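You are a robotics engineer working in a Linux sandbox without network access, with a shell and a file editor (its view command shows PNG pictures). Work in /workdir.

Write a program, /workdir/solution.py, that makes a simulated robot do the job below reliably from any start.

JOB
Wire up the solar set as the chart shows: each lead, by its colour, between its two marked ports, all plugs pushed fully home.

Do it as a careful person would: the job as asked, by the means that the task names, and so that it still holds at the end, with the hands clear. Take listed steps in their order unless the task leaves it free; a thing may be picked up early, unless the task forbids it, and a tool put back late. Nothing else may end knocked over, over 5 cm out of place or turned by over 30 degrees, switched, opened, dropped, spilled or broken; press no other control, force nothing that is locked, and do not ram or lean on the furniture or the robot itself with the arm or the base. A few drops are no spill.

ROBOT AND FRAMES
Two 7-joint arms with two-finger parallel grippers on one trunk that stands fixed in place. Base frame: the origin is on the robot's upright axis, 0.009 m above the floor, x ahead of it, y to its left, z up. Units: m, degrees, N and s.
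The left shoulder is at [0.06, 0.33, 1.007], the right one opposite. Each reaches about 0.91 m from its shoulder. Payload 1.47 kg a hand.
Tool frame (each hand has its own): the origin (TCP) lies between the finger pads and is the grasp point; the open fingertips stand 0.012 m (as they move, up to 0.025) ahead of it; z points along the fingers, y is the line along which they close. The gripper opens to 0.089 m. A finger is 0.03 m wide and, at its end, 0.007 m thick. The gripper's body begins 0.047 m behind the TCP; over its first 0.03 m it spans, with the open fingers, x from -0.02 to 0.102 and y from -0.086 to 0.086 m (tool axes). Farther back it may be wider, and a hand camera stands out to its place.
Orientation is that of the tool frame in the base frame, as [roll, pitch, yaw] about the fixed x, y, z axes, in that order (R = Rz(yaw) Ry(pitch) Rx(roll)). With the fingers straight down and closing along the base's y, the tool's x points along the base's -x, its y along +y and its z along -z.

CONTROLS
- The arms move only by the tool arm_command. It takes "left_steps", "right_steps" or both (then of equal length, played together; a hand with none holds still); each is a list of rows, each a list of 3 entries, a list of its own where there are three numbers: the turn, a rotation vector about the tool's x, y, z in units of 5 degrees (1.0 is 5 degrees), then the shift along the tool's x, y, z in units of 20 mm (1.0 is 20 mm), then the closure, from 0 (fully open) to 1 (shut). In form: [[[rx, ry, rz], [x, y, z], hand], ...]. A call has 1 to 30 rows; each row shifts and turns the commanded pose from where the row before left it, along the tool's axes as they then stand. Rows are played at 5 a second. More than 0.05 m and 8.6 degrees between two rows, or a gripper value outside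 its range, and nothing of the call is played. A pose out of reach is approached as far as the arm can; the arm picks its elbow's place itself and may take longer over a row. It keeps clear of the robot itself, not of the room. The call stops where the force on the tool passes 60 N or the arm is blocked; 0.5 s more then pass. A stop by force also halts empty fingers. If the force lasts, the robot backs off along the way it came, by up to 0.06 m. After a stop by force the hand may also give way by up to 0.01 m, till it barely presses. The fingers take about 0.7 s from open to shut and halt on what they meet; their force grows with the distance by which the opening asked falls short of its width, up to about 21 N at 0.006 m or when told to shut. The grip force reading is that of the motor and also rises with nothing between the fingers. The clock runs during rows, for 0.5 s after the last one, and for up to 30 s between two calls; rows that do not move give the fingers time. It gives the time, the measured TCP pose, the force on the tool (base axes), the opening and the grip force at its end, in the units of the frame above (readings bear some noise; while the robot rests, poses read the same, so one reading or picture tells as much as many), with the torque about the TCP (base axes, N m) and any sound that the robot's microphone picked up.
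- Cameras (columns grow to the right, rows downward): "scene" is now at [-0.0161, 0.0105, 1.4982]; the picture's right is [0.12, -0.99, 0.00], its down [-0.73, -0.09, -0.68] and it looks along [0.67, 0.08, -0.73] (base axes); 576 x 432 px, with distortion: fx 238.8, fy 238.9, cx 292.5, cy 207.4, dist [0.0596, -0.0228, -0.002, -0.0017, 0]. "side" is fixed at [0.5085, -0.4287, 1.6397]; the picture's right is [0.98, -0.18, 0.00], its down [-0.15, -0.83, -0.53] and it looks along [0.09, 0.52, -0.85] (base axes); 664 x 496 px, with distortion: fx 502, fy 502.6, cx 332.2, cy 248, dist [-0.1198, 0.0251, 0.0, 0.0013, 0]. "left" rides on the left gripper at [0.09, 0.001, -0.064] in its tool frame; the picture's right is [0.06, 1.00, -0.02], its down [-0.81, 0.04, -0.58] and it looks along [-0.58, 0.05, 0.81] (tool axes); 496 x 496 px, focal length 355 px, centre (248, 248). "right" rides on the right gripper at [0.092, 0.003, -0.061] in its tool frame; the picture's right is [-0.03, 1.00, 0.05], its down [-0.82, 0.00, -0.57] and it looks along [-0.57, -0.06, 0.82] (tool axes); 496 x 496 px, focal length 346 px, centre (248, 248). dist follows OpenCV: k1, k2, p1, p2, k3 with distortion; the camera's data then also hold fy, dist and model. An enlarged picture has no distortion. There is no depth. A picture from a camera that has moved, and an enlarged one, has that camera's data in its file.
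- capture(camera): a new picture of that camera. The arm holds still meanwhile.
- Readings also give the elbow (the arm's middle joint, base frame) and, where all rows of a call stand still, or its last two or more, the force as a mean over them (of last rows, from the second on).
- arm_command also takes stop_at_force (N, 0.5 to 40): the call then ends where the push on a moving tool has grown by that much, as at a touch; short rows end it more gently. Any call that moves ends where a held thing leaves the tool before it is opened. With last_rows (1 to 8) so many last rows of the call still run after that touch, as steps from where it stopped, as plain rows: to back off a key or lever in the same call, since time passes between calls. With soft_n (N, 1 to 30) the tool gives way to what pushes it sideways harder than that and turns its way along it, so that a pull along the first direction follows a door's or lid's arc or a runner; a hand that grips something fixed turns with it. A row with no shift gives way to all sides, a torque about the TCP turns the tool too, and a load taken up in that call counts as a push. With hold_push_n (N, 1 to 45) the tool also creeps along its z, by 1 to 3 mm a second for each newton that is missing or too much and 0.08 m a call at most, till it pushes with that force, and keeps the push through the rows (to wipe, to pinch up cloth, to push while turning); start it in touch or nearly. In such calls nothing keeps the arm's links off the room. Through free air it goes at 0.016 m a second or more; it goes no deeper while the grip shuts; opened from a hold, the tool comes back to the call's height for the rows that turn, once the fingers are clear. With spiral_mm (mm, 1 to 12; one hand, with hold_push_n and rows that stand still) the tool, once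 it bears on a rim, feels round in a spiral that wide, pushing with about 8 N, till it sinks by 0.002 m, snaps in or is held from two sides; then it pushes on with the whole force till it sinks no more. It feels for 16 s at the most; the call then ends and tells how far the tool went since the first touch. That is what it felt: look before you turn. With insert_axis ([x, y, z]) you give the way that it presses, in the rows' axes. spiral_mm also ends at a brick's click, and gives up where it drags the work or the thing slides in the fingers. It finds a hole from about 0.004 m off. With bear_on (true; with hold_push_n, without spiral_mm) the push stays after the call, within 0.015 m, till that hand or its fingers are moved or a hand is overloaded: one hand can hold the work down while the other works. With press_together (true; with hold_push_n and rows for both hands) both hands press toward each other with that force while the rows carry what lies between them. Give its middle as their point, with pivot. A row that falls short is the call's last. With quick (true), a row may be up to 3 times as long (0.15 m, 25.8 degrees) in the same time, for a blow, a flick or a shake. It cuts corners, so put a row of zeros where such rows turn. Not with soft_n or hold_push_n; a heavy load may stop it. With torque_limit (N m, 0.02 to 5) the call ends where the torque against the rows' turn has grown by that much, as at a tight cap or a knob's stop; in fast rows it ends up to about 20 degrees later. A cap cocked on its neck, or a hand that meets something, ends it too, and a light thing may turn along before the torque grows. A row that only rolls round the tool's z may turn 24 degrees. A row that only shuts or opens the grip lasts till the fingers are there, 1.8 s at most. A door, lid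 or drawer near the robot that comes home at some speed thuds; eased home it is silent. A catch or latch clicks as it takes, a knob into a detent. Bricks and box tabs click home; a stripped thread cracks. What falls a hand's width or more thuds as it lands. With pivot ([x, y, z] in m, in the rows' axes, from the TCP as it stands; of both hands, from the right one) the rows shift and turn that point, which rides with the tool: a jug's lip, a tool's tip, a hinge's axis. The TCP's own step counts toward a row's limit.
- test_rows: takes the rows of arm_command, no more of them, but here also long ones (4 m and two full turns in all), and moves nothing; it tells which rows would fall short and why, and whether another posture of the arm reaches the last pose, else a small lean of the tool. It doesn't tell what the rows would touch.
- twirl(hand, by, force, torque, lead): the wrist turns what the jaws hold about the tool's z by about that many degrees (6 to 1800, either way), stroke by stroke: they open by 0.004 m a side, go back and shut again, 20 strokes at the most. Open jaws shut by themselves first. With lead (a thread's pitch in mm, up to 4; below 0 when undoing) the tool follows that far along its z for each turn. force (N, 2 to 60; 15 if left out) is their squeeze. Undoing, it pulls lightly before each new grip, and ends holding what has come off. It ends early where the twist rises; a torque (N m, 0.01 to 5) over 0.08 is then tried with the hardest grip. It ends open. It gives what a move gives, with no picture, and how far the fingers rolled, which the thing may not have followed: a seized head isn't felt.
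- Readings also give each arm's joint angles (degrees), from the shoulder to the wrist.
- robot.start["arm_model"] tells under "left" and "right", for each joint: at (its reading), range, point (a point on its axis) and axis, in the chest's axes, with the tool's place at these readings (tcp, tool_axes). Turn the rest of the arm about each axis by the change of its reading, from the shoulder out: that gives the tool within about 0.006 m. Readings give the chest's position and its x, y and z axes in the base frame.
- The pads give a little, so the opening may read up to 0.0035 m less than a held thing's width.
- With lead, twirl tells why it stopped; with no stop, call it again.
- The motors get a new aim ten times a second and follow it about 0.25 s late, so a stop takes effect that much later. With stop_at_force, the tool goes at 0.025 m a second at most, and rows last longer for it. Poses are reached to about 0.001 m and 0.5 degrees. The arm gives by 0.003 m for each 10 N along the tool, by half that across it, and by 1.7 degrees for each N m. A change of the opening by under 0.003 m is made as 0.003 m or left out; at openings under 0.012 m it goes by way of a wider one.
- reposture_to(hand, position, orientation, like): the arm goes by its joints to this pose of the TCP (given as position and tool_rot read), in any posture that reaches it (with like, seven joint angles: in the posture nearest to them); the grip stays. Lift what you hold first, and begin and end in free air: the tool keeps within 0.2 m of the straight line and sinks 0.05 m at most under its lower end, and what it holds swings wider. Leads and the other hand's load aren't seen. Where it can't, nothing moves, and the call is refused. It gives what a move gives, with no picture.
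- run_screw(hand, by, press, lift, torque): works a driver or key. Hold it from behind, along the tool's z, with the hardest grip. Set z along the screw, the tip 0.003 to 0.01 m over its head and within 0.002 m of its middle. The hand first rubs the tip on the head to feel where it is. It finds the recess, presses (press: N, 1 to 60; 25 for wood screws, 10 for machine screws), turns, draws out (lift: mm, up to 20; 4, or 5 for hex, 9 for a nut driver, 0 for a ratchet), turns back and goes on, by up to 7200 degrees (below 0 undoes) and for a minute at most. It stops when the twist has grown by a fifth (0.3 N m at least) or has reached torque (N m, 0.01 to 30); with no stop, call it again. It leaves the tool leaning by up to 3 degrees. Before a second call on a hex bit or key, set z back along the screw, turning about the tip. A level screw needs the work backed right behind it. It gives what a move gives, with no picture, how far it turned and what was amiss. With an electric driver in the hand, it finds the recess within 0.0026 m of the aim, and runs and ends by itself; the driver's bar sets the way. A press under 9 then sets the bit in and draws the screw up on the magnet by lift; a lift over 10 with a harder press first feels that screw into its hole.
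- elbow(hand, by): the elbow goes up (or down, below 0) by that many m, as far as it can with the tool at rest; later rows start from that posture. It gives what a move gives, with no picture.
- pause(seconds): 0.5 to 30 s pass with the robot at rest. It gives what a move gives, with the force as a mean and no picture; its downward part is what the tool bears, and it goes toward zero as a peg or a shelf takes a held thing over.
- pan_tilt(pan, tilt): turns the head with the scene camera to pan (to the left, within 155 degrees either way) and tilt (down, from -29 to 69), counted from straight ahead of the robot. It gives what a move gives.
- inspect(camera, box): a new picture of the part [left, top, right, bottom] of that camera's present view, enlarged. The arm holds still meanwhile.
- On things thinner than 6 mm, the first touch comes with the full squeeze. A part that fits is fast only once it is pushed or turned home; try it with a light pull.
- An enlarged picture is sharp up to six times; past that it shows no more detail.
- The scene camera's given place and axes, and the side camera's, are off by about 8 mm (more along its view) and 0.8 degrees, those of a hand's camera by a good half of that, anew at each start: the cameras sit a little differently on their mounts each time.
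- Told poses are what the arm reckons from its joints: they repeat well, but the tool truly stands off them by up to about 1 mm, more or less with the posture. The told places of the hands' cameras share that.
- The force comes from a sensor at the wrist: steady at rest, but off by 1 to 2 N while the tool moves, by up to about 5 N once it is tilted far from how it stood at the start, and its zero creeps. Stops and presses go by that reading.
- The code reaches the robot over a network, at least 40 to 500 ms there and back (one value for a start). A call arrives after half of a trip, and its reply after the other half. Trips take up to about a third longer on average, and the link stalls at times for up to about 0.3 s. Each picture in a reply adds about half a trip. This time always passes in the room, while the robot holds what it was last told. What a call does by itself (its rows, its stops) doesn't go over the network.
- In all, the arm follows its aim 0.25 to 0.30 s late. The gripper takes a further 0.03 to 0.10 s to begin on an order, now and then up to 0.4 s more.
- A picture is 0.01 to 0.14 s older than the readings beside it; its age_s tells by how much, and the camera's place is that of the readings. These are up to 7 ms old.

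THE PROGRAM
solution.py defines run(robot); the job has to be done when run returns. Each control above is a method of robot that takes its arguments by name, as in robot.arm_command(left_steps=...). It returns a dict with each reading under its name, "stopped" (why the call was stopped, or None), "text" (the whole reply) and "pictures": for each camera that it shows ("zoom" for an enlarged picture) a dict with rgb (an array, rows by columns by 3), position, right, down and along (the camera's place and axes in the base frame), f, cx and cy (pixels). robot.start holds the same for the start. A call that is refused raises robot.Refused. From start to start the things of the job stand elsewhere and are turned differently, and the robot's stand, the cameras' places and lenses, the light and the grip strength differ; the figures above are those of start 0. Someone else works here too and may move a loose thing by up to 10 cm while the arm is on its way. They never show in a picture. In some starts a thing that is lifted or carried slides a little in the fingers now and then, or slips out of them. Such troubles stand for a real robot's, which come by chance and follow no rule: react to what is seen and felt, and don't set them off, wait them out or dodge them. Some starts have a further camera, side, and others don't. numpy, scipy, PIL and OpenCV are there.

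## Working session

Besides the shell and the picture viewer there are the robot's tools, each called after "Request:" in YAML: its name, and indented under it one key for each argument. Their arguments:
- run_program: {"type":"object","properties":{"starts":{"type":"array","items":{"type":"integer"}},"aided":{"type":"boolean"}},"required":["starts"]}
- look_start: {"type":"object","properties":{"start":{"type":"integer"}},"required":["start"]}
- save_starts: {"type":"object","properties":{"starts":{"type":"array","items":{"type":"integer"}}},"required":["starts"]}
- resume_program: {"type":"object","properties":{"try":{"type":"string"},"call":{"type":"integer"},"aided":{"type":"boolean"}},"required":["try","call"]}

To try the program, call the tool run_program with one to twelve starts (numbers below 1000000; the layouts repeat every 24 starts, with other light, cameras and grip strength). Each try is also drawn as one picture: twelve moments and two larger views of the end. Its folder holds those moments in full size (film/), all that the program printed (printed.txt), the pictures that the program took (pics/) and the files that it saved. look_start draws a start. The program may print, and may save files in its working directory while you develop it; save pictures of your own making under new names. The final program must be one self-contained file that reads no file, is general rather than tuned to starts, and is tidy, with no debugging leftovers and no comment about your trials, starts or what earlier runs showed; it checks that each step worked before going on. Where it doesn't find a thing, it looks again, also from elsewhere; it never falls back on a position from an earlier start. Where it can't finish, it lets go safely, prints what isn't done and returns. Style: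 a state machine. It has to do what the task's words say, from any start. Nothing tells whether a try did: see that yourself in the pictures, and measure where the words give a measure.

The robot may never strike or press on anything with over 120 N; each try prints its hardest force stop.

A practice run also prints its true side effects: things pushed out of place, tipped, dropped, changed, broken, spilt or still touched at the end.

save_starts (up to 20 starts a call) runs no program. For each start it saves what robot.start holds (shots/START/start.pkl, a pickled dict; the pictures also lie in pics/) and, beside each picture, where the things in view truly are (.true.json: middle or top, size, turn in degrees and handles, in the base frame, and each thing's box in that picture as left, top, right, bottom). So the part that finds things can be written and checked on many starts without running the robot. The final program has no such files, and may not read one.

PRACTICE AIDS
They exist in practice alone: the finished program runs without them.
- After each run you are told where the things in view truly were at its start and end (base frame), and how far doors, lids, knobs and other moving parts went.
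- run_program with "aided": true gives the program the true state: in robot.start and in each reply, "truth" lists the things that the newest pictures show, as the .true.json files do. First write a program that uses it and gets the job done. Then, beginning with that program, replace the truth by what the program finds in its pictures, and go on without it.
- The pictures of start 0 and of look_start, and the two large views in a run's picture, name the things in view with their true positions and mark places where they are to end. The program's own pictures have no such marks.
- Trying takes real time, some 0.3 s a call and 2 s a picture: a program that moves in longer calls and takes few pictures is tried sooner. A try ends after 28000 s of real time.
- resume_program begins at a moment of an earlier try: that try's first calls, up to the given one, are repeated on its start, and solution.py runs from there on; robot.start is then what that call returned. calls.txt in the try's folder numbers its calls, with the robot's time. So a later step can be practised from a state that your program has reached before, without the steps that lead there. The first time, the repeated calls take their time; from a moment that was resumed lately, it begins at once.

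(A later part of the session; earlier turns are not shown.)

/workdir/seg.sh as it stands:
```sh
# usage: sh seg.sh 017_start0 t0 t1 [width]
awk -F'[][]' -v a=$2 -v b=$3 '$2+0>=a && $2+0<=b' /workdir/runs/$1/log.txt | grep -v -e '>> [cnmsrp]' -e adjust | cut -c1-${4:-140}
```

View /tmp/m.png

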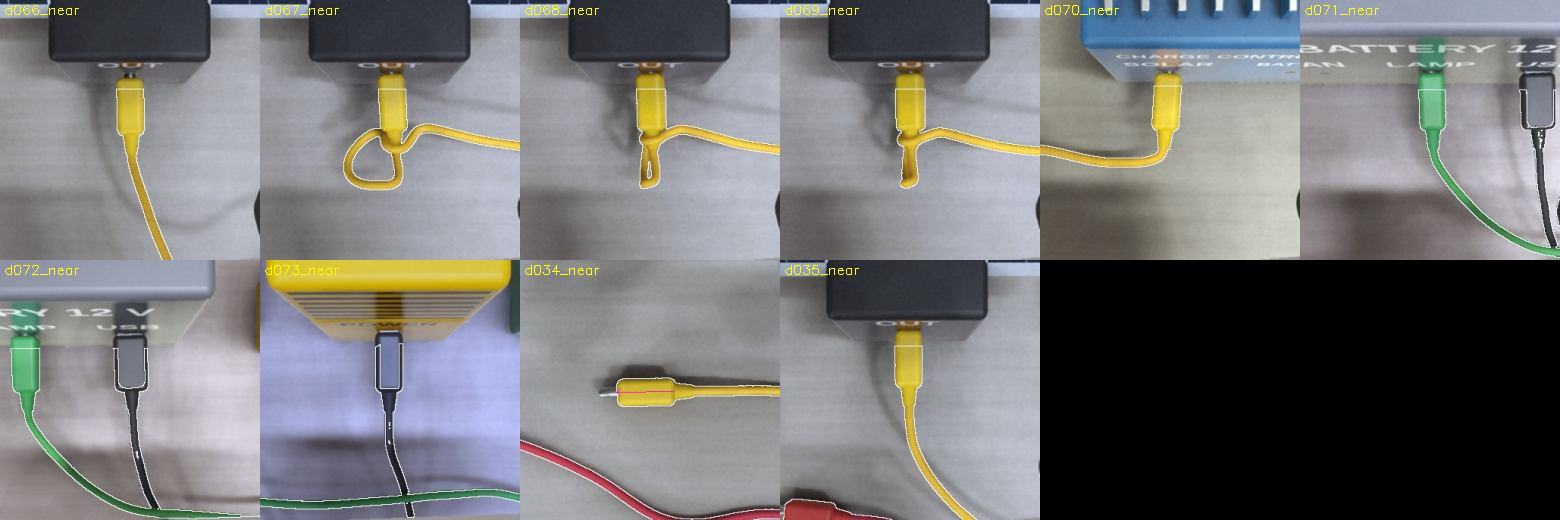

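Request:
run_program:
  starts: [81,93,105,117,98,99,100,78,111,91,95,94]

```text
start 81: the program ran to its end; ended at 1430 s after 1102 calls; force stops 0; side effects: none; picture: runs/046_start81/film.png
truly, at the start (base frame, m): yellow lead middle [0.707, 0.274, 0.74]; yellow plug middle [0.704, 0.412, 0.742], turned 26.0 degrees; yellow plug middle [0.682, 0.133, 0.742], turned 177.0 degrees; red lead middle [0.616, 0.285, 0.74]; red plug middle [0.666, 0.42, 0.742], turned -22.0 degrees; red plug middle [0.59, 0.144, 0.742], turned 179.0 degrees; blue lead middle [0.56, 0.054, 0.739]; blue plug middle [0.542, 0.325, 0.742], turned -20.0 degrees; blue plug middle [0.563, -0.222, 0.742], turned 174.0 degrees; green lead middle [0.613, -0.205, 0.739]; green plug middle [0.647, -0.009, 0.742], turned -14.0 degrees; green plug middle [0.626, -0.401, 0.742], turned -165.0 degrees; black lead middle [0.691, -0.083, 0.739]; black plug middle [0.653, 0.06, 0.741], turned 22.0 degrees; black plug middle [0.689, -0.23, 0.741], turned 166.0 degrees
truly, at the end (base frame, m): yellow lead middle [0.644, 0.371, 0.765]; yellow plug middle [0.712, 0.432, 0.774], turned -90.0 degrees; yellow plug middle [0.71, 0.291, 0.774], turned -90.0 degrees; red lead middle [0.635, 0.188, 0.765]; red plug middle [0.711, 0.235, 0.774], turned -90.0 degrees; red plug middle [0.713, 0.135, 0.774], turned -89.0 degrees; blue lead middle [0.611, -0.117, 0.751]; blue plug middle [0.713, 0.087, 0.774], turned -90.0 degrees; blue plug middle [0.713, -0.322, 0.774], turned -90.0 degrees; green lead middle [0.63, -0.089, 0.756]; green plug middle [0.713, 0.038, 0.774], turned -90.0 degrees; green plug middle [0.713, -0.212, 0.774], turned -90.0 degrees; black lead middle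 [0.632, -0.066, 0.766]; black plug middle [0.713, -0.01, 0.774], turned -90.0 degrees; black plug middle [0.708, -0.113, 0.776], turned -90.0 degrees

start 93: the program ran to its end; ended at 1454 s after 1122 calls; force stops 1, the hardest at 60 N; side effects: none; picture: runs/046_start93/film.png
truly, at the start (base frame, m): yellow lead middle [0.7, 0.134, 0.746]; yellow plug middle [0.702, 0.275, 0.748], turned 2.0 degrees; yellow plug middle [0.653, 0.008, 0.749], turned 151.0 degrees; red lead middle [0.699, 0.208, 0.748]; red plug middle [0.704, 0.346, 0.748], turned 26.0 degrees; red plug middle [0.641, 0.078, 0.748], turned 141.0 degrees; blue lead middle [0.587, 0.057, 0.746]; blue plug middle [0.566, 0.341, 0.748], turned 4.0 degrees; blue plug middle [0.627, -0.225, 0.748], turned -166.0 degrees; green lead middle [0.586, -0.091, 0.746]; green plug middle [0.593, 0.107, 0.749], turned 4.0 degrees; green plug middle [0.576, -0.289, 0.748], turned -177.0 degrees; black lead middle [0.66, -0.228, 0.745]; black plug middle [0.638, -0.084, 0.747], turned 28.0 degrees; black plug middle [0.665, -0.373, 0.747], turned 158.0 degrees
truly, at the end (base frame, m): yellow lead middle [0.642, 0.313, 0.77]; yellow plug middle [0.717, 0.376, 0.78], turned -92.0 degrees; yellow plug middle [0.708, 0.235, 0.78], turned -93.0 degrees; red lead middle [0.628, 0.125, 0.766]; red plug middle [0.705, 0.179, 0.78], turned 104.0 degrees; red plug middle [0.702, 0.08, 0.779], turned -4.0 degrees; blue lead middle [0.593, -0.159, 0.757]; blue plug middle [0.7, 0.031, 0.78], turned -93.0 degrees; blue plug middle [0.679, -0.378, 0.78], turned -92.0 degrees; green lead middle [0.608, -0.143, 0.761]; green plug middle [0.698, -0.017, 0.78], turned -92.0 degrees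; green plug middle [0.685, -0.267, 0.78], turned -93.0 degrees; black lead middle [0.623, -0.145, 0.781]; black plug middle [0.695, -0.066, 0.781], turned -91.0 degrees; black plug middle [0.684, -0.167, 0.783], turned -92.0 degrees

start 105: the program ran to its end; ended at 1477 s after 1182 calls; force stops 1, the hardest at 60 N; side effects: none; picture: runs/046_start105/film.png
truly, at the start (base frame, m): yellow lead middle [0.71, 0.275, 0.74]; yellow plug middle [0.707, 0.411, 0.742], turned 29.0 degrees; yellow plug middle [0.683, 0.134, 0.742], turned 176.0 degrees; red lead middle [0.608, 0.287, 0.74]; red plug middle [0.671, 0.412, 0.742], turned -37.0 degrees; red plug middle [0.611, 0.149, 0.742], turned -159.0 degrees; blue lead middle [0.559, 0.048, 0.739]; blue plug middle [0.553, 0.306, 0.742], turned -34.0 degrees; blue plug middle [0.563, -0.222, 0.742], turned 174.0 degrees; green lead middle [0.609, -0.203, 0.739]; green plug middle [0.646, -0.009, 0.742], turned -12.0 degrees; green plug middle [0.629, -0.392, 0.742], turned -154.0 degrees; black lead middle [0.703, -0.081, 0.739]; black plug middle [0.649, 0.051, 0.741], turned 38.0 degrees; black plug middle [0.685, -0.222, 0.741], turned 153.0 degrees
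truly, at the end (base frame, m): yellow lead middle [0.64, 0.363, 0.77]; yellow plug middle [0.712, 0.433, 0.773], turned 33.0 degrees; yellow plug middle [0.71, 0.291, 0.775], turned 10.0 degrees; red lead middle [0.635, 0.189, 0.765]; red plug middle [0.711, 0.235, 0.774], turned -90.0 degrees; red plug middle [0.713, 0.135, 0.774], turned -89.0 degrees; blue lead middle [0.611, -0.115, 0.751]; blue plug middle [0.713, 0.087, 0.774], turned -90.0 degrees; blue plug middle [0.713, -0.322, 0.774], turned -90.0 degrees; green lead middle [0.63, -0.088, 0.755]; green plug middle [0.713, 0.038, 0.774], turned -90.0 degrees; green plug middle [0.713, -0.212, 0.774], turned -90.0 degrees; black lead middle [0.632, -0.066, 0.765]; black plug middle [0.713, -0.01, 0.774], turned -90.0 degrees; black plug middle [0.708, -0.112, 0.776], turned -90.0 degrees

start 117: the program ran to its end; ended at 1453 s after 961 calls; force stops 0; side effects: none; picture: runs/046_start117/film.png
truly, at the start (base frame, m): yellow lead middle [0.702, 0.134, 0.746]; yellow plug middle [0.702, 0.275, 0.748], turned 2.0 degrees; yellow plug middle [0.653, 0.01, 0.749], turned 150.0 degrees; red lead middle [0.698, 0.208, 0.748]; red plug middle [0.687, 0.344, 0.748], turned 37.0 degrees; red plug middle [0.641, 0.079, 0.748], turned 140.0 degrees; blue lead middle [0.586, 0.057, 0.746]; blue plug middle [0.566, 0.341, 0.748], turned 4.0 degrees; blue plug middle [0.619, -0.226, 0.748], turned -170.0 degrees; green lead middle [0.586, -0.091, 0.746]; green plug middle [0.593, 0.107, 0.749], turned 4.0 degrees; green plug middle [0.581, -0.288, 0.748], turned -173.0 degrees; black lead middle [0.661, -0.226, 0.745]; black plug middle [0.638, -0.082, 0.747], turned 29.0 degrees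; black plug middle [0.665, -0.37, 0.747], turned 154.0 degrees
truly, at the end (base frame, m): yellow lead middle [0.641, 0.306, 0.771]; yellow plug middle [0.717, 0.376, 0.78], turned -91.0 degrees; yellow plug middle [0.708, 0.235, 0.78], turned -93.0 degrees; red lead middle [0.63, 0.145, 0.769]; red plug middle [0.705, 0.179, 0.78], turned -93.0 degrees; red plug middle [0.702, 0.08, 0.78], turned -94.0 degrees; blue lead middle [0.594, -0.164, 0.755]; blue plug middle [0.7, 0.031, 0.779], turned -93.0 degrees; blue plug middle [0.679, -0.377, 0.78], turned -93.0 degrees; green lead middle [0.608, -0.14, 0.761]; green plug middle [0.698, -0.017, 0.78], turned -92.0 degrees; green plug middle [0.685, -0.267, 0.78], turned -93.0 degrees; black lead middle [0.612, -0.116, 0.77]; black plug middle [0.695, -0.066, 0.78], turned -92.0 degrees; black plug middle [0.684, -0.168, 0.783], turned -93.0 degrees

start 98: the program ran to its end; ended at 1264 s after 980 calls; force stops 0; side effects: none; picture: runs/046_start98/film.png
truly, at the start (base frame, m): yellow lead middle [0.559, 0.529, 0.737]; yellow plug middle [0.521, 0.654, 0.74], turned -9.0 degrees; yellow plug middle [0.647, 0.426, 0.74], turned -168.0 degrees; red lead middle [0.561, 0.456, 0.739]; red plug middle [0.605, 0.591, 0.74], turned -27.0 degrees; red plug middle [0.58, 0.321, 0.74], turned -145.0 degrees; blue lead middle [0.554, 0.146, 0.736]; blue plug middle [0.498, 0.397, 0.74], turned -31.0 degrees; blue plug middle [0.607, -0.122, 0.74], turned -172.0 degrees; green lead middle [0.639, -0.001, 0.737]; green plug middle [0.632, 0.194, 0.74], turned 16.0 degrees; green plug middle [0.692, -0.184, 0.74], turned -146.0 degrees; black lead middle [0.636, 0.09, 0.74]; black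 plug middle [0.688, 0.214, 0.738], turned -12.0 degrees; black plug middle [0.689, -0.007, 0.739], turned -112.0 degrees
truly, at the end (base frame, m): yellow lead middle [0.553, 0.526, 0.761]; yellow plug middle [0.606, 0.615, 0.773], turned -77.0 degrees; yellow plug middle [0.635, 0.478, 0.773], turned -78.0 degrees; red lead middle [0.582, 0.366, 0.766]; red plug middle [0.648, 0.421, 0.774], turned -77.0 degrees; red plug middle [0.67, 0.328, 0.773], turned -77.0 degrees; blue lead middle [0.626, 0.055, 0.749]; blue plug middle [0.681, 0.279, 0.773], turned -77.0 degrees; blue plug middle [0.77, -0.122, 0.773], turned -77.0 degrees; green lead middle [0.639, 0.091, 0.753]; green plug middle [0.692, 0.229, 0.773], turned -76.0 degrees; green plug middle [0.746, -0.014, 0.773], turned -78.0 degrees; black lead middle [0.636, 0.111, 0.762]; black plug middle [0.703, 0.18, 0.772], turned -77.0 degrees; black plug middle [0.722, 0.083, 0.773], turned -77.0 degrees

start 99: the program ran to its end; ended at 1376 s after 971 calls; force stops 0; side effects: none; picture: runs/046_start99/film.png
truly, at the start (base frame, m): yellow lead middle [0.659, -0.147, 0.753]; yellow plug middle [0.753, -0.045, 0.756], turned -49.0 degrees; yellow plug middle [0.584, -0.258, 0.756], turned 113.0 degrees; red lead middle [0.68, -0.156, 0.753]; red plug middle [0.773, -0.062, 0.756], turned -61.0 degrees; red plug middle [0.649, -0.292, 0.756], turned 175.0 degrees; blue lead middle [0.452, -0.344, 0.751]; blue plug middle [0.589, -0.161, 0.756], turned -98.0 degrees; blue plug middle [0.287, -0.533, 0.756], turned 112.0 degrees; green lead middle [0.396, -0.526, 0.752]; green plug middle [0.529, -0.384, 0.756], turned -29.0 degrees; green plug middle [0.238, -0.644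, 0.756], turned 128.0 degrees; black lead middle [0.4, -0.558, 0.752]; black plug middle [0.522, -0.475, 0.754], turned -60.0 degrees; black plug middle [0.326, -0.678, 0.754], turned 169.0 degrees
truly, at the end (base frame, m): yellow lead middle [0.739, -0.108, 0.77]; yellow plug middle [0.83, -0.1, 0.789], turned -127.0 degrees; yellow plug middle [0.745, -0.211, 0.789], turned -127.0 degrees; red lead middle [0.621, -0.25, 0.781]; red plug middle [0.709, -0.259, 0.789], turned -128.0 degrees; red plug middle [0.652, -0.332, 0.789], turned -127.0 degrees; blue lead middle [0.437, -0.478, 0.771]; blue plug middle [0.621, -0.373, 0.789], turned -127.0 degrees; blue plug middle [0.37, -0.698, 0.789], turned -128.0 degrees; green lead middle [0.451, -0.457, 0.77]; green plug middle [0.589, -0.414, 0.789], turned -128.0 degrees; green plug middle [0.437, -0.611, 0.789], turned -128.0 degrees; black lead middle [0.461, -0.448, 0.78]; black plug middle [0.558, -0.455, 0.79], turned -128.0 degrees; black plug middle [0.497, -0.531, 0.79], turned -127.0 degrees

start 100: the program ran to its end; ended at 1424 s after 1095 calls; force stops 0; side effects: none; picture: runs/046_start100/film.png
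truly, at the start (base frame, m): yellow lead middle [0.652, 0.194, 0.743]; yellow plug middle [0.68, 0.335, 0.746], turned 3.0 degrees; yellow plug middle [0.625, 0.051, 0.746], turned 171.0 degrees; red lead middle [0.676, 0.04, 0.743]; red plug middle [0.677, 0.184, 0.746], turned 13.0 degrees; red plug middle [0.652, -0.102, 0.746], turned 158.0 degrees; blue lead middle [0.526, 0.01, 0.743]; blue plug middle [0.588, 0.269, 0.746], turned -59.0 degrees; blue plug middle [0.521, -0.262, 0.746], turned -144.0 degrees; green lead middle [0.561, -0.239, 0.743]; green plug middle [0.563, -0.04, 0.746], turned 0.0 degrees; green plug middle [0.527, -0.436, 0.746], turned 175.0 degrees; black lead middle [0.625, -0.333, 0.743]; black plug middle [0.67, -0.191, 0.745], turned -16.0 degrees; black plug middle [0.577, -0.474, 0.745], turned 169.0 degrees
truly, at the end (base frame, m): yellow lead middle [0.656, 0.217, 0.768]; yellow plug middle [0.738, 0.277, 0.78], turned -98.0 degrees; yellow plug middle [0.718, 0.139, 0.78], turned -99.0 degrees; red lead middle [0.628, 0.051, 0.765]; red plug middle [0.709, 0.08, 0.78], turned -98.0 degrees; red plug middle [0.696, -0.013, 0.78], turned -98.0 degrees; blue lead middle [0.563, -0.255, 0.755]; blue plug middle [0.689, -0.063, 0.78], turned -98.0 degrees; blue plug middle [0.63, -0.469, 0.78], turned -100.0 degrees; green lead middle [0.581, -0.225, 0.76]; green plug middle [0.682, -0.114, 0.78], turned -98.0 degrees; green plug middle [0.646, -0.361, 0.78], turned -98.0 degrees; black lead middle [0.587, -0.207, 0.771]; black plug middle [0.674, -0.165, 0.78], turned -100.0 degrees; black plug middle [0.658, -0.262, 0.781], turned -98.0 degrees

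start 78: the program ran to its end; ended at 1470 s after 1039 calls; force stops 0; side effects: none; picture: runs/046_start78/film.png
truly, at the start (base frame, m): yellow lead middle [0.659, 0.318, 0.745]; yellow plug middle [0.651, 0.463, 0.748], turned 2.0 degrees; yellow plug middle [0.665, 0.173, 0.748], turned 179.0 degrees; red lead middle [0.641, 0.177, 0.745]; red plug middle [0.625, 0.322, 0.748], turned 8.0 degrees; red plug middle [0.652, 0.032, 0.748], turned -177.0 degrees; blue lead middle [0.53, 0.027, 0.744]; blue plug middle [0.571, 0.308, 0.748], turned -10.0 degrees; blue plug middle [0.556, -0.244, 0.748], turned -142.0 degrees; green lead middle [0.606, -0.141, 0.745]; green plug middle [0.618, 0.059, 0.748], turned -9.0 degrees; green plug middle [0.581, -0.339, 0.748], turned 163.0 degrees; black lead middle [0.636, -0.244, 0.745]; black plug middle [0.643, -0.103, 0.746], turned -14.0 degrees; black plug middle [0.691, -0.379, 0.747], turned -156.0 degrees
truly, at the end (base frame, m): yellow lead middle [0.62, 0.337, 0.773]; yellow plug middle [0.692, 0.407, 0.78], turned -88.0 degrees; yellow plug middle [0.695, 0.267, 0.781], turned -89.0 degrees; red lead middle [0.621, 0.164, 0.77]; red plug middle [0.697, 0.208, 0.781], turned -88.0 degrees; red plug middle [0.7, 0.113, 0.78], turned -88.0 degrees; blue lead middle [0.612, -0.14, 0.754]; blue plug middle [0.702, 0.063, 0.781], turned -88.0 degrees; blue plug middle [0.715, -0.347, 0.78], turned -88.0 degrees; green lead middle [0.624, -0.12, 0.761]; green plug middle [0.704, 0.012, 0.78], turned -88.0 degrees; green plug middle [0.711, -0.237, 0.781], turned -88.0 degrees; black lead middle [0.625, -0.09, 0.77]; black plug middle [0.705, -0.038, 0.78], turned -89.0 degrees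; black plug middle [0.702, -0.137, 0.783], turned -88.0 degrees

start 111: the program ran to its end; ended at 1621 s after 1166 calls; force stops 0; side effects: none; picture: runs/046_start111/film.png
truly, at the start (base frame, m): yellow lead middle [0.465, 0.473, 0.736]; yellow plug middle [0.505, 0.586, 0.738], turned -24.0 degrees; yellow plug middle [0.502, 0.346, 0.738], turned -157.0 degrees; red lead middle [0.589, 0.497, 0.737]; red plug middle [0.516, 0.618, 0.738], turned 36.0 degrees; red plug middle [0.635, 0.365, 0.738], turned -169.0 degrees; blue lead middle [0.597, 0.263, 0.735]; blue plug middle [0.609, 0.547, 0.738], turned -3.0 degrees; blue plug middle [0.57, -0.016, 0.738], turned 151.0 degrees; green lead middle [0.61, 0.045, 0.736]; green plug middle [0.593, 0.244, 0.738], turned 10.0 degrees; green plug middle [0.617, -0.155, 0.738], turned -179.0 degrees; black lead middle [0.678, 0.026, 0.735]; black plug middle [0.647, 0.171, 0.737], turned 7.0 degrees; black plug middle [0.686, -0.123, 0.737], turned 174.0 degrees
truly, at the end (base frame, m): yellow lead middle [0.549, 0.52, 0.76]; yellow plug middle [0.605, 0.594, 0.77], turned -78.0 degrees; yellow plug middle [0.631, 0.455, 0.77], turned -78.0 degrees; red lead middle [0.588, 0.332, 0.774]; red plug middle [0.643, 0.4, 0.769], turned -138.0 degrees; red plug middle [0.665, 0.302, 0.769], turned -76.0 degrees; blue lead middle [0.621, 0.028, 0.746]; blue plug middle [0.675, 0.256, 0.771], turned -78.0 degrees; blue plug middle [0.755, -0.145, 0.769], turned -79.0 degrees; green lead middle [0.634, 0.058, 0.749]; green plug middle [0.685, 0.209, 0.77], turned -79.0 degrees; green plug middle [0.734, -0.038, 0.769], turned -78.0 degrees; black lead middle [0.626, 0.088, 0.761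]; black plug middle [0.694, 0.161, 0.77], turned -80.0 degrees; black plug middle [0.708, 0.059, 0.772], turned -78.0 degrees

start 91: the program ran to its end; ended at 1386 s after 1121 calls; force stops 0; side effects: none; picture: runs/046_start91/film.png
truly, at the start (base frame, m): yellow lead middle [0.268, 0.559, 0.749]; yellow plug middle [0.173, 0.665, 0.751], turned 51.0 degrees; yellow plug middle [0.321, 0.428, 0.751], turned -166.0 degrees; red lead middle [0.427, 0.522, 0.749]; red plug middle [0.319, 0.609, 0.751], turned 67.0 degrees; red plug middle [0.545, 0.441, 0.751], turned -131.0 degrees; blue lead middle [0.493, 0.256, 0.748]; blue plug middle [0.322, 0.481, 0.751], turned 28.0 degrees; blue plug middle [0.672, 0.035, 0.751], turned -133.0 degrees; green lead middle [0.656, 0.181, 0.748]; green plug middle [0.514, 0.323, 0.751], turned 45.0 degrees; green plug middle [0.798, 0.039, 0.751], turned -135.0 degrees; black lead middle [0.665, 0.199, 0.748]; black plug middle [0.581, 0.321, 0.75], turned 27.0 degrees; black plug middle [0.775, 0.104, 0.75], turned -122.0 degrees
truly, at the end (base frame, m): yellow lead middle [0.315, 0.589, 0.776]; yellow plug middle [0.324, 0.688, 0.784], turned -48.0 degrees; yellow plug middle [0.417, 0.581, 0.784], turned -49.0 degrees; red lead middle [0.426, 0.458, 0.772]; red plug middle [0.455, 0.538, 0.784], turned -48.0 degrees; red plug middle [0.52, 0.467, 0.784], turned -50.0 degrees; blue lead middle [0.611, 0.211, 0.761]; blue plug middle [0.554, 0.43, 0.784], turned -48.0 degrees; blue plug middle [0.826, 0.123, 0.784], turned -49.0 degrees; green lead middle [0.608, 0.242, 0.766]; green plug middle [0.587, 0.393, 0.784], turned -48.0 degrees; green plug middle [0.753, 0.205, 0.784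], turned -48.0 degrees; black lead middle [0.597, 0.261, 0.774]; black plug middle [0.62, 0.355, 0.784], turned -49.0 degrees; black plug middle [0.685, 0.279, 0.783], turned -48.0 degrees

start 95: the program ran to its end; ended at 1275 s after 1046 calls; force stops 0; side effects: none; picture: runs/046_start95/film.png
truly, at the start (base frame, m): yellow lead middle [0.689, 0.186, 0.737]; yellow plug middle [0.774, 0.305, 0.74], turned -33.0 degrees; yellow plug middle [0.593, 0.078, 0.74], turned 138.0 degrees; red lead middle [0.653, 0.103, 0.737]; red plug middle [0.731, 0.226, 0.74], turned -32.0 degrees; red plug middle [0.575, -0.021, 0.74], turned 148.0 degrees; blue lead middle [0.586, -0.143, 0.737]; blue plug middle [0.702, 0.094, 0.74], turned 24.0 degrees; blue plug middle [0.429, -0.366, 0.74], turned 176.0 degrees; green lead middle [0.551, -0.268, 0.738]; green plug middle [0.569, -0.073, 0.74], turned -13.0 degrees; green plug middle [0.524, -0.465, 0.74], turned 174.0 degrees; black lead middle [0.601, -0.306, 0.737]; black plug middle [0.64, -0.161, 0.739], turned -20.0 degrees; black plug middle [0.554, -0.448, 0.739], turned 158.0 degrees
truly, at the end (base frame, m): yellow lead middle [0.672, 0.193, 0.766]; yellow plug middle [0.76, 0.242, 0.773], turned -104.0 degrees; yellow plug middle [0.726, 0.105, 0.774], turned -104.0 degrees; red lead middle [0.627, 0.026, 0.764]; red plug middle [0.712, 0.048, 0.774], turned -104.0 degrees; red plug middle [0.691, -0.043, 0.773], turned -103.0 degrees; blue lead middle [0.534, -0.262, 0.748]; blue plug middle [0.679, -0.093, 0.774], turned -103.0 degrees; blue plug middle [0.582, -0.492, 0.773], turned -104.0 degrees; green lead middle [0.559, -0.247, 0.758]; green plug middle [0.667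, -0.143, 0.773], turned -104.0 degrees; green plug middle [0.608, -0.385, 0.774], turned -104.0 degrees; black lead middle [0.563, -0.23, 0.763]; black plug middle [0.654, -0.193, 0.773], turned -104.0 degrees; black plug middle [0.63, -0.288, 0.773], turned -103.0 degrees

start 94: the program ran to its end; ended at 1175 s after 904 calls; force stops 0; side effects: none; picture: runs/046_start94/film.png
truly, at the start (base frame, m): yellow lead middle [0.61, -0.177, 0.736]; yellow plug middle [0.723, -0.111, 0.739], turned -48.0 degrees; yellow plug middle [0.547, -0.294, 0.739], turned 168.0 degrees; red lead middle [0.642, -0.23, 0.737]; red plug middle [0.755, -0.183, 0.739], turned -69.0 degrees; red plug middle [0.573, -0.346, 0.739], turned 159.0 degrees; blue lead middle [0.422, -0.339, 0.736]; blue plug middle [0.596, -0.112, 0.739], turned -38.0 degrees; blue plug middle [0.235, -0.555, 0.739], turned 140.0 degrees; green lead middle [0.363, -0.551, 0.737]; green plug middle [0.46, -0.384, 0.739], turned -1.0 degrees; green plug middle [0.22, -0.687, 0.739], turned 113.0 degrees; black lead middle [0.378, -0.573, 0.736]; black plug middle [0.435, -0.443, 0.737], turned -25.0 degrees; black plug middle [0.328, -0.691, 0.737], turned 126.0 degrees
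truly, at the end (base frame, m): yellow lead middle [0.679, -0.135, 0.761]; yellow plug middle [0.777, -0.13, 0.773], turned -128.0 degrees; yellow plug middle [0.689, -0.239, 0.773], turned -130.0 degrees; red lead middle [0.574, -0.262, 0.768]; red plug middle [0.651, -0.286, 0.773], turned -128.0 degrees; red plug middle [0.594, -0.358, 0.773], turned -129.0 degrees; blue lead middle [0.353, -0.493, 0.748]; blue plug middle [0.561, -0.398, 0.773], turned -129.0 degrees; blue plug middle [0.304, -0.718, 0.773], turned -129.0 degrees; green lead middle [0.385, -0.485, 0.752]; green plug middle [0.529, -0.439, 0.773], turned -128.0 degrees; green plug middle [0.373, -0.632, 0.773], turned -129.0 degrees; black lead middle [0.397, -0.482, 0.759]; black plug middle [0.496, -0.479, 0.772], turned -128.0 degrees; black plug middle [0.436, -0.554, 0.771], turned -129.0 degrees
```

```bash
cd /workdir && cp -r src src_046; python3 tale.py 046; python3 exp/snaps.py 046; cat runs/046*/printed.txt | head; grep -h "passed its lim\|passed" runs/046*/log.txt | cut -c1-200; cat exp/snaps.py
```

```text
100: 0Tfan2 1dbat.P 2drad.bla 3Tout 4Tsol 5Tusb 6Trad!room 7Tcha 8Trad!room 9Tbat!room 10drad.P 11Trad 12Tlam 13Tlan!room 14Tbat!room 15Tfan 16Tlan!room 17Tbat!room 18dlan.blu!along 19dlan.gre 20Tlan 21Tbat!room 22dbat.red 23Tbat
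105: 0dfan.blu 1dsol.yel 2dusb.P 3drad.bla 4dout.yel 5dfan.blu 6Tusb 7Trad 8Tlan 9Tlam 10Tfan2 11Tfan!room 12dfan.blu 13Tfan!room 14dfan.yel 15Tcha!room 16dcha.P^ {m}!along 17dcha.red!missed 18dcha.red 19Tcha 20Tbat 21Tfan 22Tout 23Tsol
111: 0dfan.blu 1dcha.red 2dsol.yel 3dfan2.blu 4Tout 5Tcha 6Tbat!room 7Tusb 8Trad 9Tlan 10Tlam!room 11Tbat!room 12dbat.red 13Tbat 14Tlam!room 15Tsol 16dfan.blu 17Tlam!room 18dlam.blu!missed 19dlam.blu 20Tlam!room 21dlam.P^ 22Tlam 23Tfan2 24Tfan
117: 0dbat.P 1dusb.P 2drad.bla 3Trad 4Tusb 5Tlan 6Tlam!room {m} 7dlam.P^ 8Tlam 9Tfan2 10Tfan 11Tsol 12Tout 13Tcha 14dbat.red!along 15Tbat
78: 0Tfan2 1dsol.P^ 2drad.bla 3Tusb 4Trad 5Tlam 6Tlan 7Tfan 8Tsol 9Tout 10Tcha!down 11Tcha!down 12dcha.red 13Tcha 14Tbat!room 15dbat.red 16Tbat PRESS
81: 0dsol.yel 1drad.P 2dfan.blu 3dout.yel 4Tusb 5Tbat 6Tcha!room 7Tout 8Tcha!room 9Tsol!room 10dsol.yel 11Tsol 12Tcha!room 13Trad!room 14drad.P^ 15Tcha!room 16Trad 17Tcha!room 18Tlan 19Tlam 20Tcha!room 21Tfan2 22Tcha!room 23Tfan 24Tcha
91: 0Tsol 1dbat.P 2Tusb 3Tout 4Trad!room 5Tcha 6Tbat 7Trad!room 8drad.gre 9Trad!room 10drad.bla 11Trad!room 12drad.gre 13Trad rim5!into 14Trad 15Tlam 16Tlan 17Tfan 18Tfan2 rim5!into 19Tfan2
93: 0dusb.bla 1drad.bla 2dcha.P 3dsol.yel 4Trad 5Tusb!room 6dusb.bla 7Tusb 8Tout 9Tbat rim {m} PRESS PRESS 10Hcha 11Tsol 12Tlan 13Tcha!width 14Tcha 15Tlam 16Tfan2!room 17Tfan 18Tfan2
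94: 0dlam.P 1dbat.red 2drad.bla 3Tout 4Tcha 5Tbat 6Tsol 7Trad 8Tusb!room 9dusb!lost 10dusb.P^ 11Tusb 12Tlam 13Tlan 14Tfan2 15Tfan
95: 0Tfan2 1dout.yel 2drad.bla 3dusb.bla 4Tcha 5dfan.blu 6Tbat 7Tusb 8Trad rim2 9Tlam 10dfan.P 11Tout 12Tsol 13Tlan!room 14dlan.gre 15Tlan 16Tfan
98: 0dfan.blu 1dusb.bla 2dsol.yel 3Tsol 4Tcha 5Tbat rim PRESS 6Tout 7Tusb 8Trad 9Tlam 10Tlan 11Tfan2 rim2 12Tfan {m}
99: 0Tfan2 1Tcha 2Tbat 3Tout 4dsol.yel 5dsol.P 6Tsol!room 7dsol.P^ 8Tsol 9Tusb!sit 10Tusb!sit 11dusb.bla 12Tusb 13Trad 14Tlam 15Tlan 16Tfan
046_start100 10 no snap: [] max gap 0.6 
046_start105 10 no snap: [] max gap 0.4 
046_start111 10 no snap: [] max gap 0.3 
046_start117 10 no snap: [] max gap 0.4 
046_start78 10 no snap: [] max gap 0.3 
046_start81 10 no snap: [] max gap 0.4 
046_start91 10 no snap: [] max gap 0.2 
046_start93 10 no snap: [] max gap 0.4 
046_start94 10 no snap: [] max gap 0.4 
046_start95 10 no snap: [] max gap 0.3 
046_start98 10 no snap: [] max gap 0.4 
046_start99 10 no snap: [] max gap 0.4 
[916] MSG left ['stopped in row 4 (left hand): the force on the tool passed its limit at 60 N (the readings are from after the stop); the commanded pose is now the measured one'] [0.5844 0.0951 0.7781
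[916] STOP {'stop_at_force': 7} [0.5844 0.0951 0.7781] [ 0.6  0.8 -2.4] stopped in row 4 (left hand): the force on the tool passed its limit a
[723] MSG left ['stopped in row 2 (left hand): the force on the tool passed its limit at 60 N (the readings are from after the stop); the commanded pose is now the measured one'] [0.6889 0.1805 0.7991
[723] STOP {} [0.6889 0.1805 0.7991] [-2.5  0.5  0.2] stopped in row 2 (left hand): the force on the tool passed its limit a
# ports for which no snap was heard at the last insertion or press
import sys,glob,re
for f in sorted(glob.glob(f'/workdir/runs/{sys.argv[1]}_*/log.txt')):
    S={};G={}
    for l in open(f):
        m=re.match(r'\[(\d+)\] gap (.*) (True|False) (\S+) (\S+) (True|False)',l)
        if m:
            S[m[2]]=(S.get(m[2],False) or m[6]=='True') and m[3]=='True'; G[m[2]]=float(m[5])
    print(f.split('/')[-2],len(S),'no snap:',[k for k in S if not S[k]],'max gap %.1f'%max(G.values(),default=9),'pop' if 'pop' in open(f).read() else '')
```

```bash
cd /workdir && f(){ sh seg.sh $1 $2 $3 170 | grep -v "choose \[\|pic "; echo; }; f 046_start93 690 850; grep "^\[7[0-9][0-9]\]" runs/046_start93/steps.txt | cut -c1-500; f 046_start105 890 935; grep -h MSG runs/046_start98/log.txt runs/046_start117/log.txt | cut -c1-260
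```

```text
[699] gap CHARGE CONTROLLER BATTERY True 144.0 5.478 False
[709] boot 0.0112 [-0.1  0.3 -0.3]
[723] MSG left ['stopped in row 2 (left hand): the force on the tool passed its limit at 60 N (the readings are from after the stop); the commanded pose is now the measur
[723] STOP {} [0.6889 0.1805 0.7991] [-2.5  0.5  0.2] stopped in row 2 (left hand): the force on the tool passed its limit a
[723] push [-2.4  0.2  0.5] []
[724] pressed [11.3824 -0.5309  3.4681] []
[741] gap CHARGE CONTROLLER BATTERY True 144.0 2.4966 False
[752] boot 0.0064 [ 0.1  0.2 -0.2]
[759] push [-21.2   0.8  -0.7] ['heard: snap']
[761] pressed [ 3.9622 -0.5472 -0.524 ] ['heard: snap']
[772] gap CHARGE CONTROLLER BATTERY True 138.0 -1.0157 True
[778] >> haul_lead ('HOUSE BATTERY CHARGE', 'right')
[793] touch -1.5132 0.7411 [ 1.  -0.1  0.8] True
[807] >> leave_lead 
[831] >> take_plug ('CHARGE CONTROLLER SOLAR', 'left')
[845] touch 0.3376 0.7429 [ 0.3 -0.2  0.4] True
[848] hold -0.45 0.012 -0.0437 -2
[848] width 0.012 0.0127 0.0261 1.0 [0.6 0.  0.6] 0.0 0.0 False

[709] CONBAT d: 4.6/10N(0.0,0.0|-0,-5) 4.1/12N(-0.1,0.0|-0,-4) 3.2/14N(-0.6,0.0|-0,-3) 2.6/18N(-0.2,-0.5|-0,-3) 2.5/19N(-0.4,-0.3|0,-1) 2.2/24N(-0.4,-0.5|-0,-1) 2.2/31N(-0.5,-0.7|1,-1) 2.1/34N(-0.5,-0.6|1,-2) 2.2/37N(-0.5,-0.5|0,-0) 1.8/41N(-0.5,-0.5|0,-0) -0.2/40N(-0.7,-0.4|0,1) -5.7/2N(-0.4,1.6|-0,-0)
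[752] CONBAT d: 2.3/11N(0.0,0.0|0,-2) 1.8/13N(-0.2,0.2|-1,-0) 0.6/14N(-0.0,-0.5|0,0) -1.0/14N(-0.0,0.2|0,1)* -1.5/17N(-0.3,0.3|0,1)*
[890] >> drag_lead ('HOUSE BATTERY CHARGE', 'left')
[898] drag red True True [-0.0158  0.1491  0.006 ] [0.0742 0.1332 0.006 ] turn 0 skew 0 tilt 0 crowd 182
[910] touch 1.8706 0.7386 [0.1 0.2 1.8] True
[912] drag width 0.012 [ 0.6 -0.2  0.4]
[916] MSG left ['stopped in row 4 (left hand): the force on the tool passed its limit at 60 N (the readings are from after the stop); the commanded pose is now the measur
[916] STOP {'stop_at_force': 7} [0.5844 0.0951 0.7781] [ 0.6  0.8 -2.4] stopped in row 4 (left hand): the force on the tool passed its limit a
[918] SETBACK the red lead did not come along
[919] STOP {'stop_at_force': 5} [0.6096 0.1025 0.7665] [0.2 0.  1.6] stopped in row 1 (left hand): the force on the tool changed by as much
[932] >> drag_lead ('HOUSE BATTERY CHARGE', 'left')

[1219] MSG left ['left hand out of reach, approached as far as the arm can: row 13 (row 13: the arm is stretched; short by 0.015 m and 0.0 degrees)'] [ 0.6285 -0.0248  0.9704] [0.9 1.2 0.4] 0.0884
[620] MSG right ['right hand out of reach, approached as far as the arm can: row 9 (row 9: the arm is stretched; short by 0.008 m and 0.0 degrees)'] [0.5971 0.0495 0.971 ] [ 0.1 -1.2  0.7] 0.0888
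```

```bash
cd /workdir && grep -n "aside\|\] hold\|\] width\|pushed\|SETBACK.*into\|take_plug" runs/046_start91/log.txt | awk -F'[][]' '$2>820' | cut -c1-130 | head -70; grep "RAD\|FANPOW" runs/046_start91/steps.txt | cut -c1-330
```

```text
236:[838] hold 0.0 0.0123 -0.5213 -2
237:[838] width 0.0123 0.0119 0.0255 1.0 [0.3 0.1 0.8] 0.0 0.0 False
239:[846] hold 0.0 0.0123 -0.0713 -2
241:[846] aside usb_c -0.02 -0.56 -0.0713
244:[862] pushed 0.1811 ['heard: snap']
254:[890] >> take_plug ('HOUSE BATTERY LAMP', 'left')
256:[907] hold 0.3 0.0123 0.3 2
257:[907] width 0.0123 0.0121 0.026 1.0 [-0.2  0.3  1.7] 0.0 0.0 False
259:[914] hold -0.6 0.0123 0.1518 2
261:[914] aside round 0.06 -0.24 0.1518
264:[932] pushed 0.1221 ['heard: snap']
273:[948] >> take_plug ('CAMP LANTERN POWER', 'left')
275:[970] hold 0.15 0.0123 0.3763 2
276:[970] width 0.0123 0.012 0.0259 0.9612 [0.2 0.  1.2] 0.0 0.0 False
278:[978] hold -0.15 0.0123 0.6763 2
280:[978] aside round 0.28 0.52 0.6763
283:[999] pushed -0.0329 ['heard: snap']
293:[1027] >> take_plug ('HOUSE BATTERY FAN', 'left')
295:[1044] hold 0.0 0.0123 -0.0362 2
296:[1044] width 0.0123 0.0124 0.0265 1.0 [0.2 0.3 3.6] 0.0 0.0 False
298:[1056] hold 0.45 0.0123 -0.0351 -2
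300:[1056] aside round -0.08 0.9 -0.0351
303:[1072] pushed -0.2796 ['heard: snap']
312:[1089] >> take_plug ('CABIN FAN POWER', 'left')
314:[1114] hold -0.0 0.0123 0.3 -2
315:[1114] width 0.0123 0.0125 0.0263 0.9213 [-0.2  0.   0.4] 1.754 0.0 False
317:[1124] hold 0.15 0.0123 0.15 -2
319:[1124] aside round -0.04 0.94 0.15
322:[1136] pushed 8.7801 []
323:[1139] hold -0.15 0.0123 0.4501 2
325:[1149] pushed 8.6975 []
326:[1152] hold -0.0 0.0123 0.7501 2
328:[1163] pushed 8.6142 []
329:[1165] hold -0.15 0.0123 0.3005 2
331:[1174] pushed 8.8471 []
332:[1177] hold 0.45 0.0123 0.1499 2
334:[1187] pushed 8.3408 []
335:[1190] hold -0.75 0.0123 0.3018 2
336:[1190] SETBACK the blue plug did not go into CABIN FAN POWER
344:[1210] >> take_plug ('CABIN FAN POWER', 'left')
346:[1231] hold 0.15 0.0123 0.0377 2
347:[1231] width 0.0123 0.0123 0.0264 1.0 [ 0.6 -0.1  1. ] 1.754 0.0 False
349:[1238] hold 0.0 0.0123 0.0377 -2
351:[1238] aside round 0.08 0.64 0.0377
354:[1256] pushed -0.6594 ['heard: snap']
[737] RADPOW c: 6.5/3N(-0.1,-0.7|-0,-0) 6.4/6N(-0.2,-0.6|-1,-0) 6.5/9N(0.1,-0.8|1,0)
[749] RADPOW c: 6.0/4N(-0.3,0.1|-0,-1) 6.0/6N(-1.2,-0.3|-0,-0) 6.0/9N(-1.1,-0.2|0,-0) 6.0/13N(-1.0,-0.4|-0,-1)
[762] RADPOW c: 6.4/5N(-0.8,0.3|-1,-0) 6.3/8N(-1.4,0.3|-2,-0) 6.4/11N(-1.2,0.2|-1,1)
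[773] RADPOW c: 6.4/4N(-0.3,-0.7|-0,-1) 6.4/8N(-0.3,-0.7|-0,-1) 6.2/11N(-0.3,-0.5|-1,-0) 6.3/15N(-0.4,-0.6|-1,1)
[786] RADPOW c: 6.2/4N(-0.1,-0.5|-1,-1) 6.2/6N(-0.6,-0.7|-1,-1) 6.0/10N(-1.1,-1.0|-1,-1) 6.0/13N(-1.0,-0.8|-1,-0) 5.8/16N(-0.9,-0.7|-0,-1)
[852] RADPOW c: 6.1/2N(-0.3,-0.4|1,0) 4.7/5N(-0.3,-0.4|-0,-2) 4.1/6N(-0.6,-0.2|-0,-2) 4.0/7N(-0.3,-0.5|2,-0) 3.3/9N(-0.4,-0.4|2,-2) 1.1/8N(-0.2,-0.2|3,-2)* 0.3/8N(-0.3,-0.3|4,-1)*
[1129] FANPOW d: 8.8/2N(-0.3,-0.1|-1,-0) 8.7/6N(-1.0,0.1|-2,-0) 8.7/6N(-0.8,0.1|1,0) 8.7/9N(-1.0,0.1|0,0) 8.8/12N(-0.9,-0.1|-0,0)
[1143] FANPOW d: 8.9/2N(-0.4,0.3|1,0) 8.7/6N(-0.4,0.4|-1,-0) 8.7/8N(-1.4,0.1|-1,-1) 8.7/11N(-0.9,0.1|-1,-0)
[1156] FANPOW d: 8.6/1N(-0.6,0.4|0,-0) 8.7/5N(-1.1,0.2|-1,-0) 8.6/8N(-1.1,0.3|-2,-1) 8.6/9N(-0.8,0.3|1,-0)
[1168] FANPOW d: 8.8/3N(-1.1,0.2|-1,-1) 8.8/5N(-0.7,0.2|1,-1) 8.8/8N(-0.5,0.4|0,0) 8.8/9N(-0.7,0.4|0,-0)
[1178] FANPOW d: 8.3/2N(-0.1,0.1|-1,-1) 8.4/4N(0.1,-0.1|-0,0) 8.3/7N(-0.0,0.3|-0,-0) 8.3/10N(-0.3,-0.0|-2,-1) 8.4/11N(-0.3,-0.2|0,0) 8.3/13N(-0.2,-0.1|-0,0)
[1242] FANPOW d: 7.9/1N(-0.2,-0.6|0,1) 6.6/2N(-0.7,-0.2|1,1) 5.6/4N(-0.2,0.0|0,1) 5.1/6N(-0.1,0.2|-1,-1) 4.7/6N(0.1,0.0|2,-0) 4.1/9N(0.1,0.1|0,-1) 3.6/11N(-0.1,0.1|2,0) 2.2/10N(0.2,-0.2|2,-0) -0.5/11N(0.0,0.0|3,0)* -0.6/13N(-0.1,-0.1|2,-1)*
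```

```bash
cd /workdir && python3 - <<'E'
import glob,re,collections,numpy as np
P=collections.defaultdict(list); fails=[]
for f in sorted(glob.glob('runs/04[356]_*/steps.txt')+glob.glob('runs/03[57]_*/steps.txt')):
    for l in open(f):
        m=re.findall(r'(-?[\d.]+)/(-?\d+)N\([^)]*\)(\*?)',l)
        if not m: continue
        k=l.split(':')[0][-1]; F=[int(x[1]) for x in m]
        if any(x[2] for x in m):
            i=[bool(x[2]) for x in m].index(True); P[k].append((max(F[:i+1]),f[5:17]))
        elif max(F)>30: fails.append((f[5:17],l.split(':')[0],' '.join('%s/%s'%x[:2] for x in m[-6:])))
for k,v in P.items(): print(k,len(v),np.percentile([a for a,_ in v],[10,50,90,97,100]),sorted(v)[-8:])
for x in fails: print(*x)
E
```

```text
d 344 [ 7. 13. 19. 20. 38.] [(21, '043_start74/'), (21, '043_start90/'), (21, '045_start74/'), (21, '046_start100'), (21, '046_start98/'), (32, '037_start75/'), (36, '043_start79/'), (38, '043_start79/')]
a 42 [ 7.1 10.5 16.  17.  34. ] [(15, '045_start74/'), (15, '046_start111'), (16, '037_start75/'), (16, '043_start90/'), (16, '046_start91/'), (17, '043_start79/'), (17, '045_start79/'), (34, '043_start89/')]
c 44 [ 6.3  11.   14.7  19.13 21.  ] [(14, '037_start70/'), (14, '043_start88/'), (14, '043_start90/'), (15, '045_start79/'), (17, '045_start74/'), (17, '046_start98/'), (20, '043_start74/'), (21, '037_start68/')]
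035_start52/ [1159] BATFAN d 1.6/27 1.5/34 1.5/37 1.5/39 1.4/42 1.3/45
035_start64/ [600] RADPOW c -1.0/36 -0.9/37 -0.9/38 -0.9/39 -1.0/39 -0.9/3
037_start62/ [1295] BATFAN d 3.2/35 3.1/37 3.0/39 3.1/42 3.2/43 3.1/45
037_start62/ [1346] BATFAN d 1.2/38 1.0/40 1.0/40 0.8/39 0.8/42 0.7/3
037_start68/ [265] CONSOL d 3.3/28 3.2/31 2.9/36 3.0/39 3.0/42 2.9/46
037_start68/ [309] CONSOL d 2.8/26 2.8/32 2.7/36 2.7/39 2.6/42 2.6/45
043_start74/ [1208] CONBAT d 1.0/39 1.0/39 0.9/39 0.8/39 0.8/40 0.8/5
043_start84/ [1192] RADPOW c -0.1/16 -0.3/19 -0.4/22 -0.6/27 -1.7/29 -5.4/31
043_start88/ [1039] CONSOL d 3.4/25 3.5/31 3.4/35 3.4/39 3.3/41 3.3/45
043_start88/ [1080] CONSOL d 1.5/25 1.4/31 1.4/35 1.4/37 1.4/41 1.4/45
043_start92/ [298] CONSOL d 3.1/25 3.1/31 3.1/34 3.1/38 3.1/42 3.0/46
043_start92/ [340] CONSOL d 2.2/29 1.3/33 1.3/37 1.3/40 1.2/44 1.2/45
043_start92/ [861] CONBAT d 2.7/24 2.5/28 2.5/34 2.5/38 2.5/42 2.5/45
043_start92/ [901] CONBAT d 3.9/24 3.8/29 3.7/36 2.9/37 2.9/43 2.9/44
045_start81/ [1384] BATUSB a 0.2/29 0.1/30 0.2/34 -0.3/39 -0.3/41 -0.3/44
045_start93/ [1159] CONSOL d 3.0/31 2.9/34 -1.9/28 -2.1/36 -2.1/41 -2.0/45
045_start93/ [1468] PANOUT d -0.6/31 -1.1/34 -1.9/36 -2.4/40 -2.6/42 -2.9/46
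045_start93/ [1511] PANOUT d 0.7/27 0.5/31 -0.2/36 -1.0/40 -1.2/42 -1.3/46
046_start78/ [1326] BATFAN d -0.0/19 -0.5/24 -0.6/28 -1.7/31 -2.9/32 -4.5/32
046_start93/ [663] CONBAT d 3.0/30 2.5/35 1.8/37 -0.2/39 -1.3/38 -4.5/37
046_start93/ [709] CONBAT d 2.2/31 2.1/34 2.2/37 1.8/41 -0.2/40 -5.7/2
046_start98/ [501] CONBAT d 3.1/31 3.1/34 3.0/37 3.1/41 2.9/44 2.4/45
```

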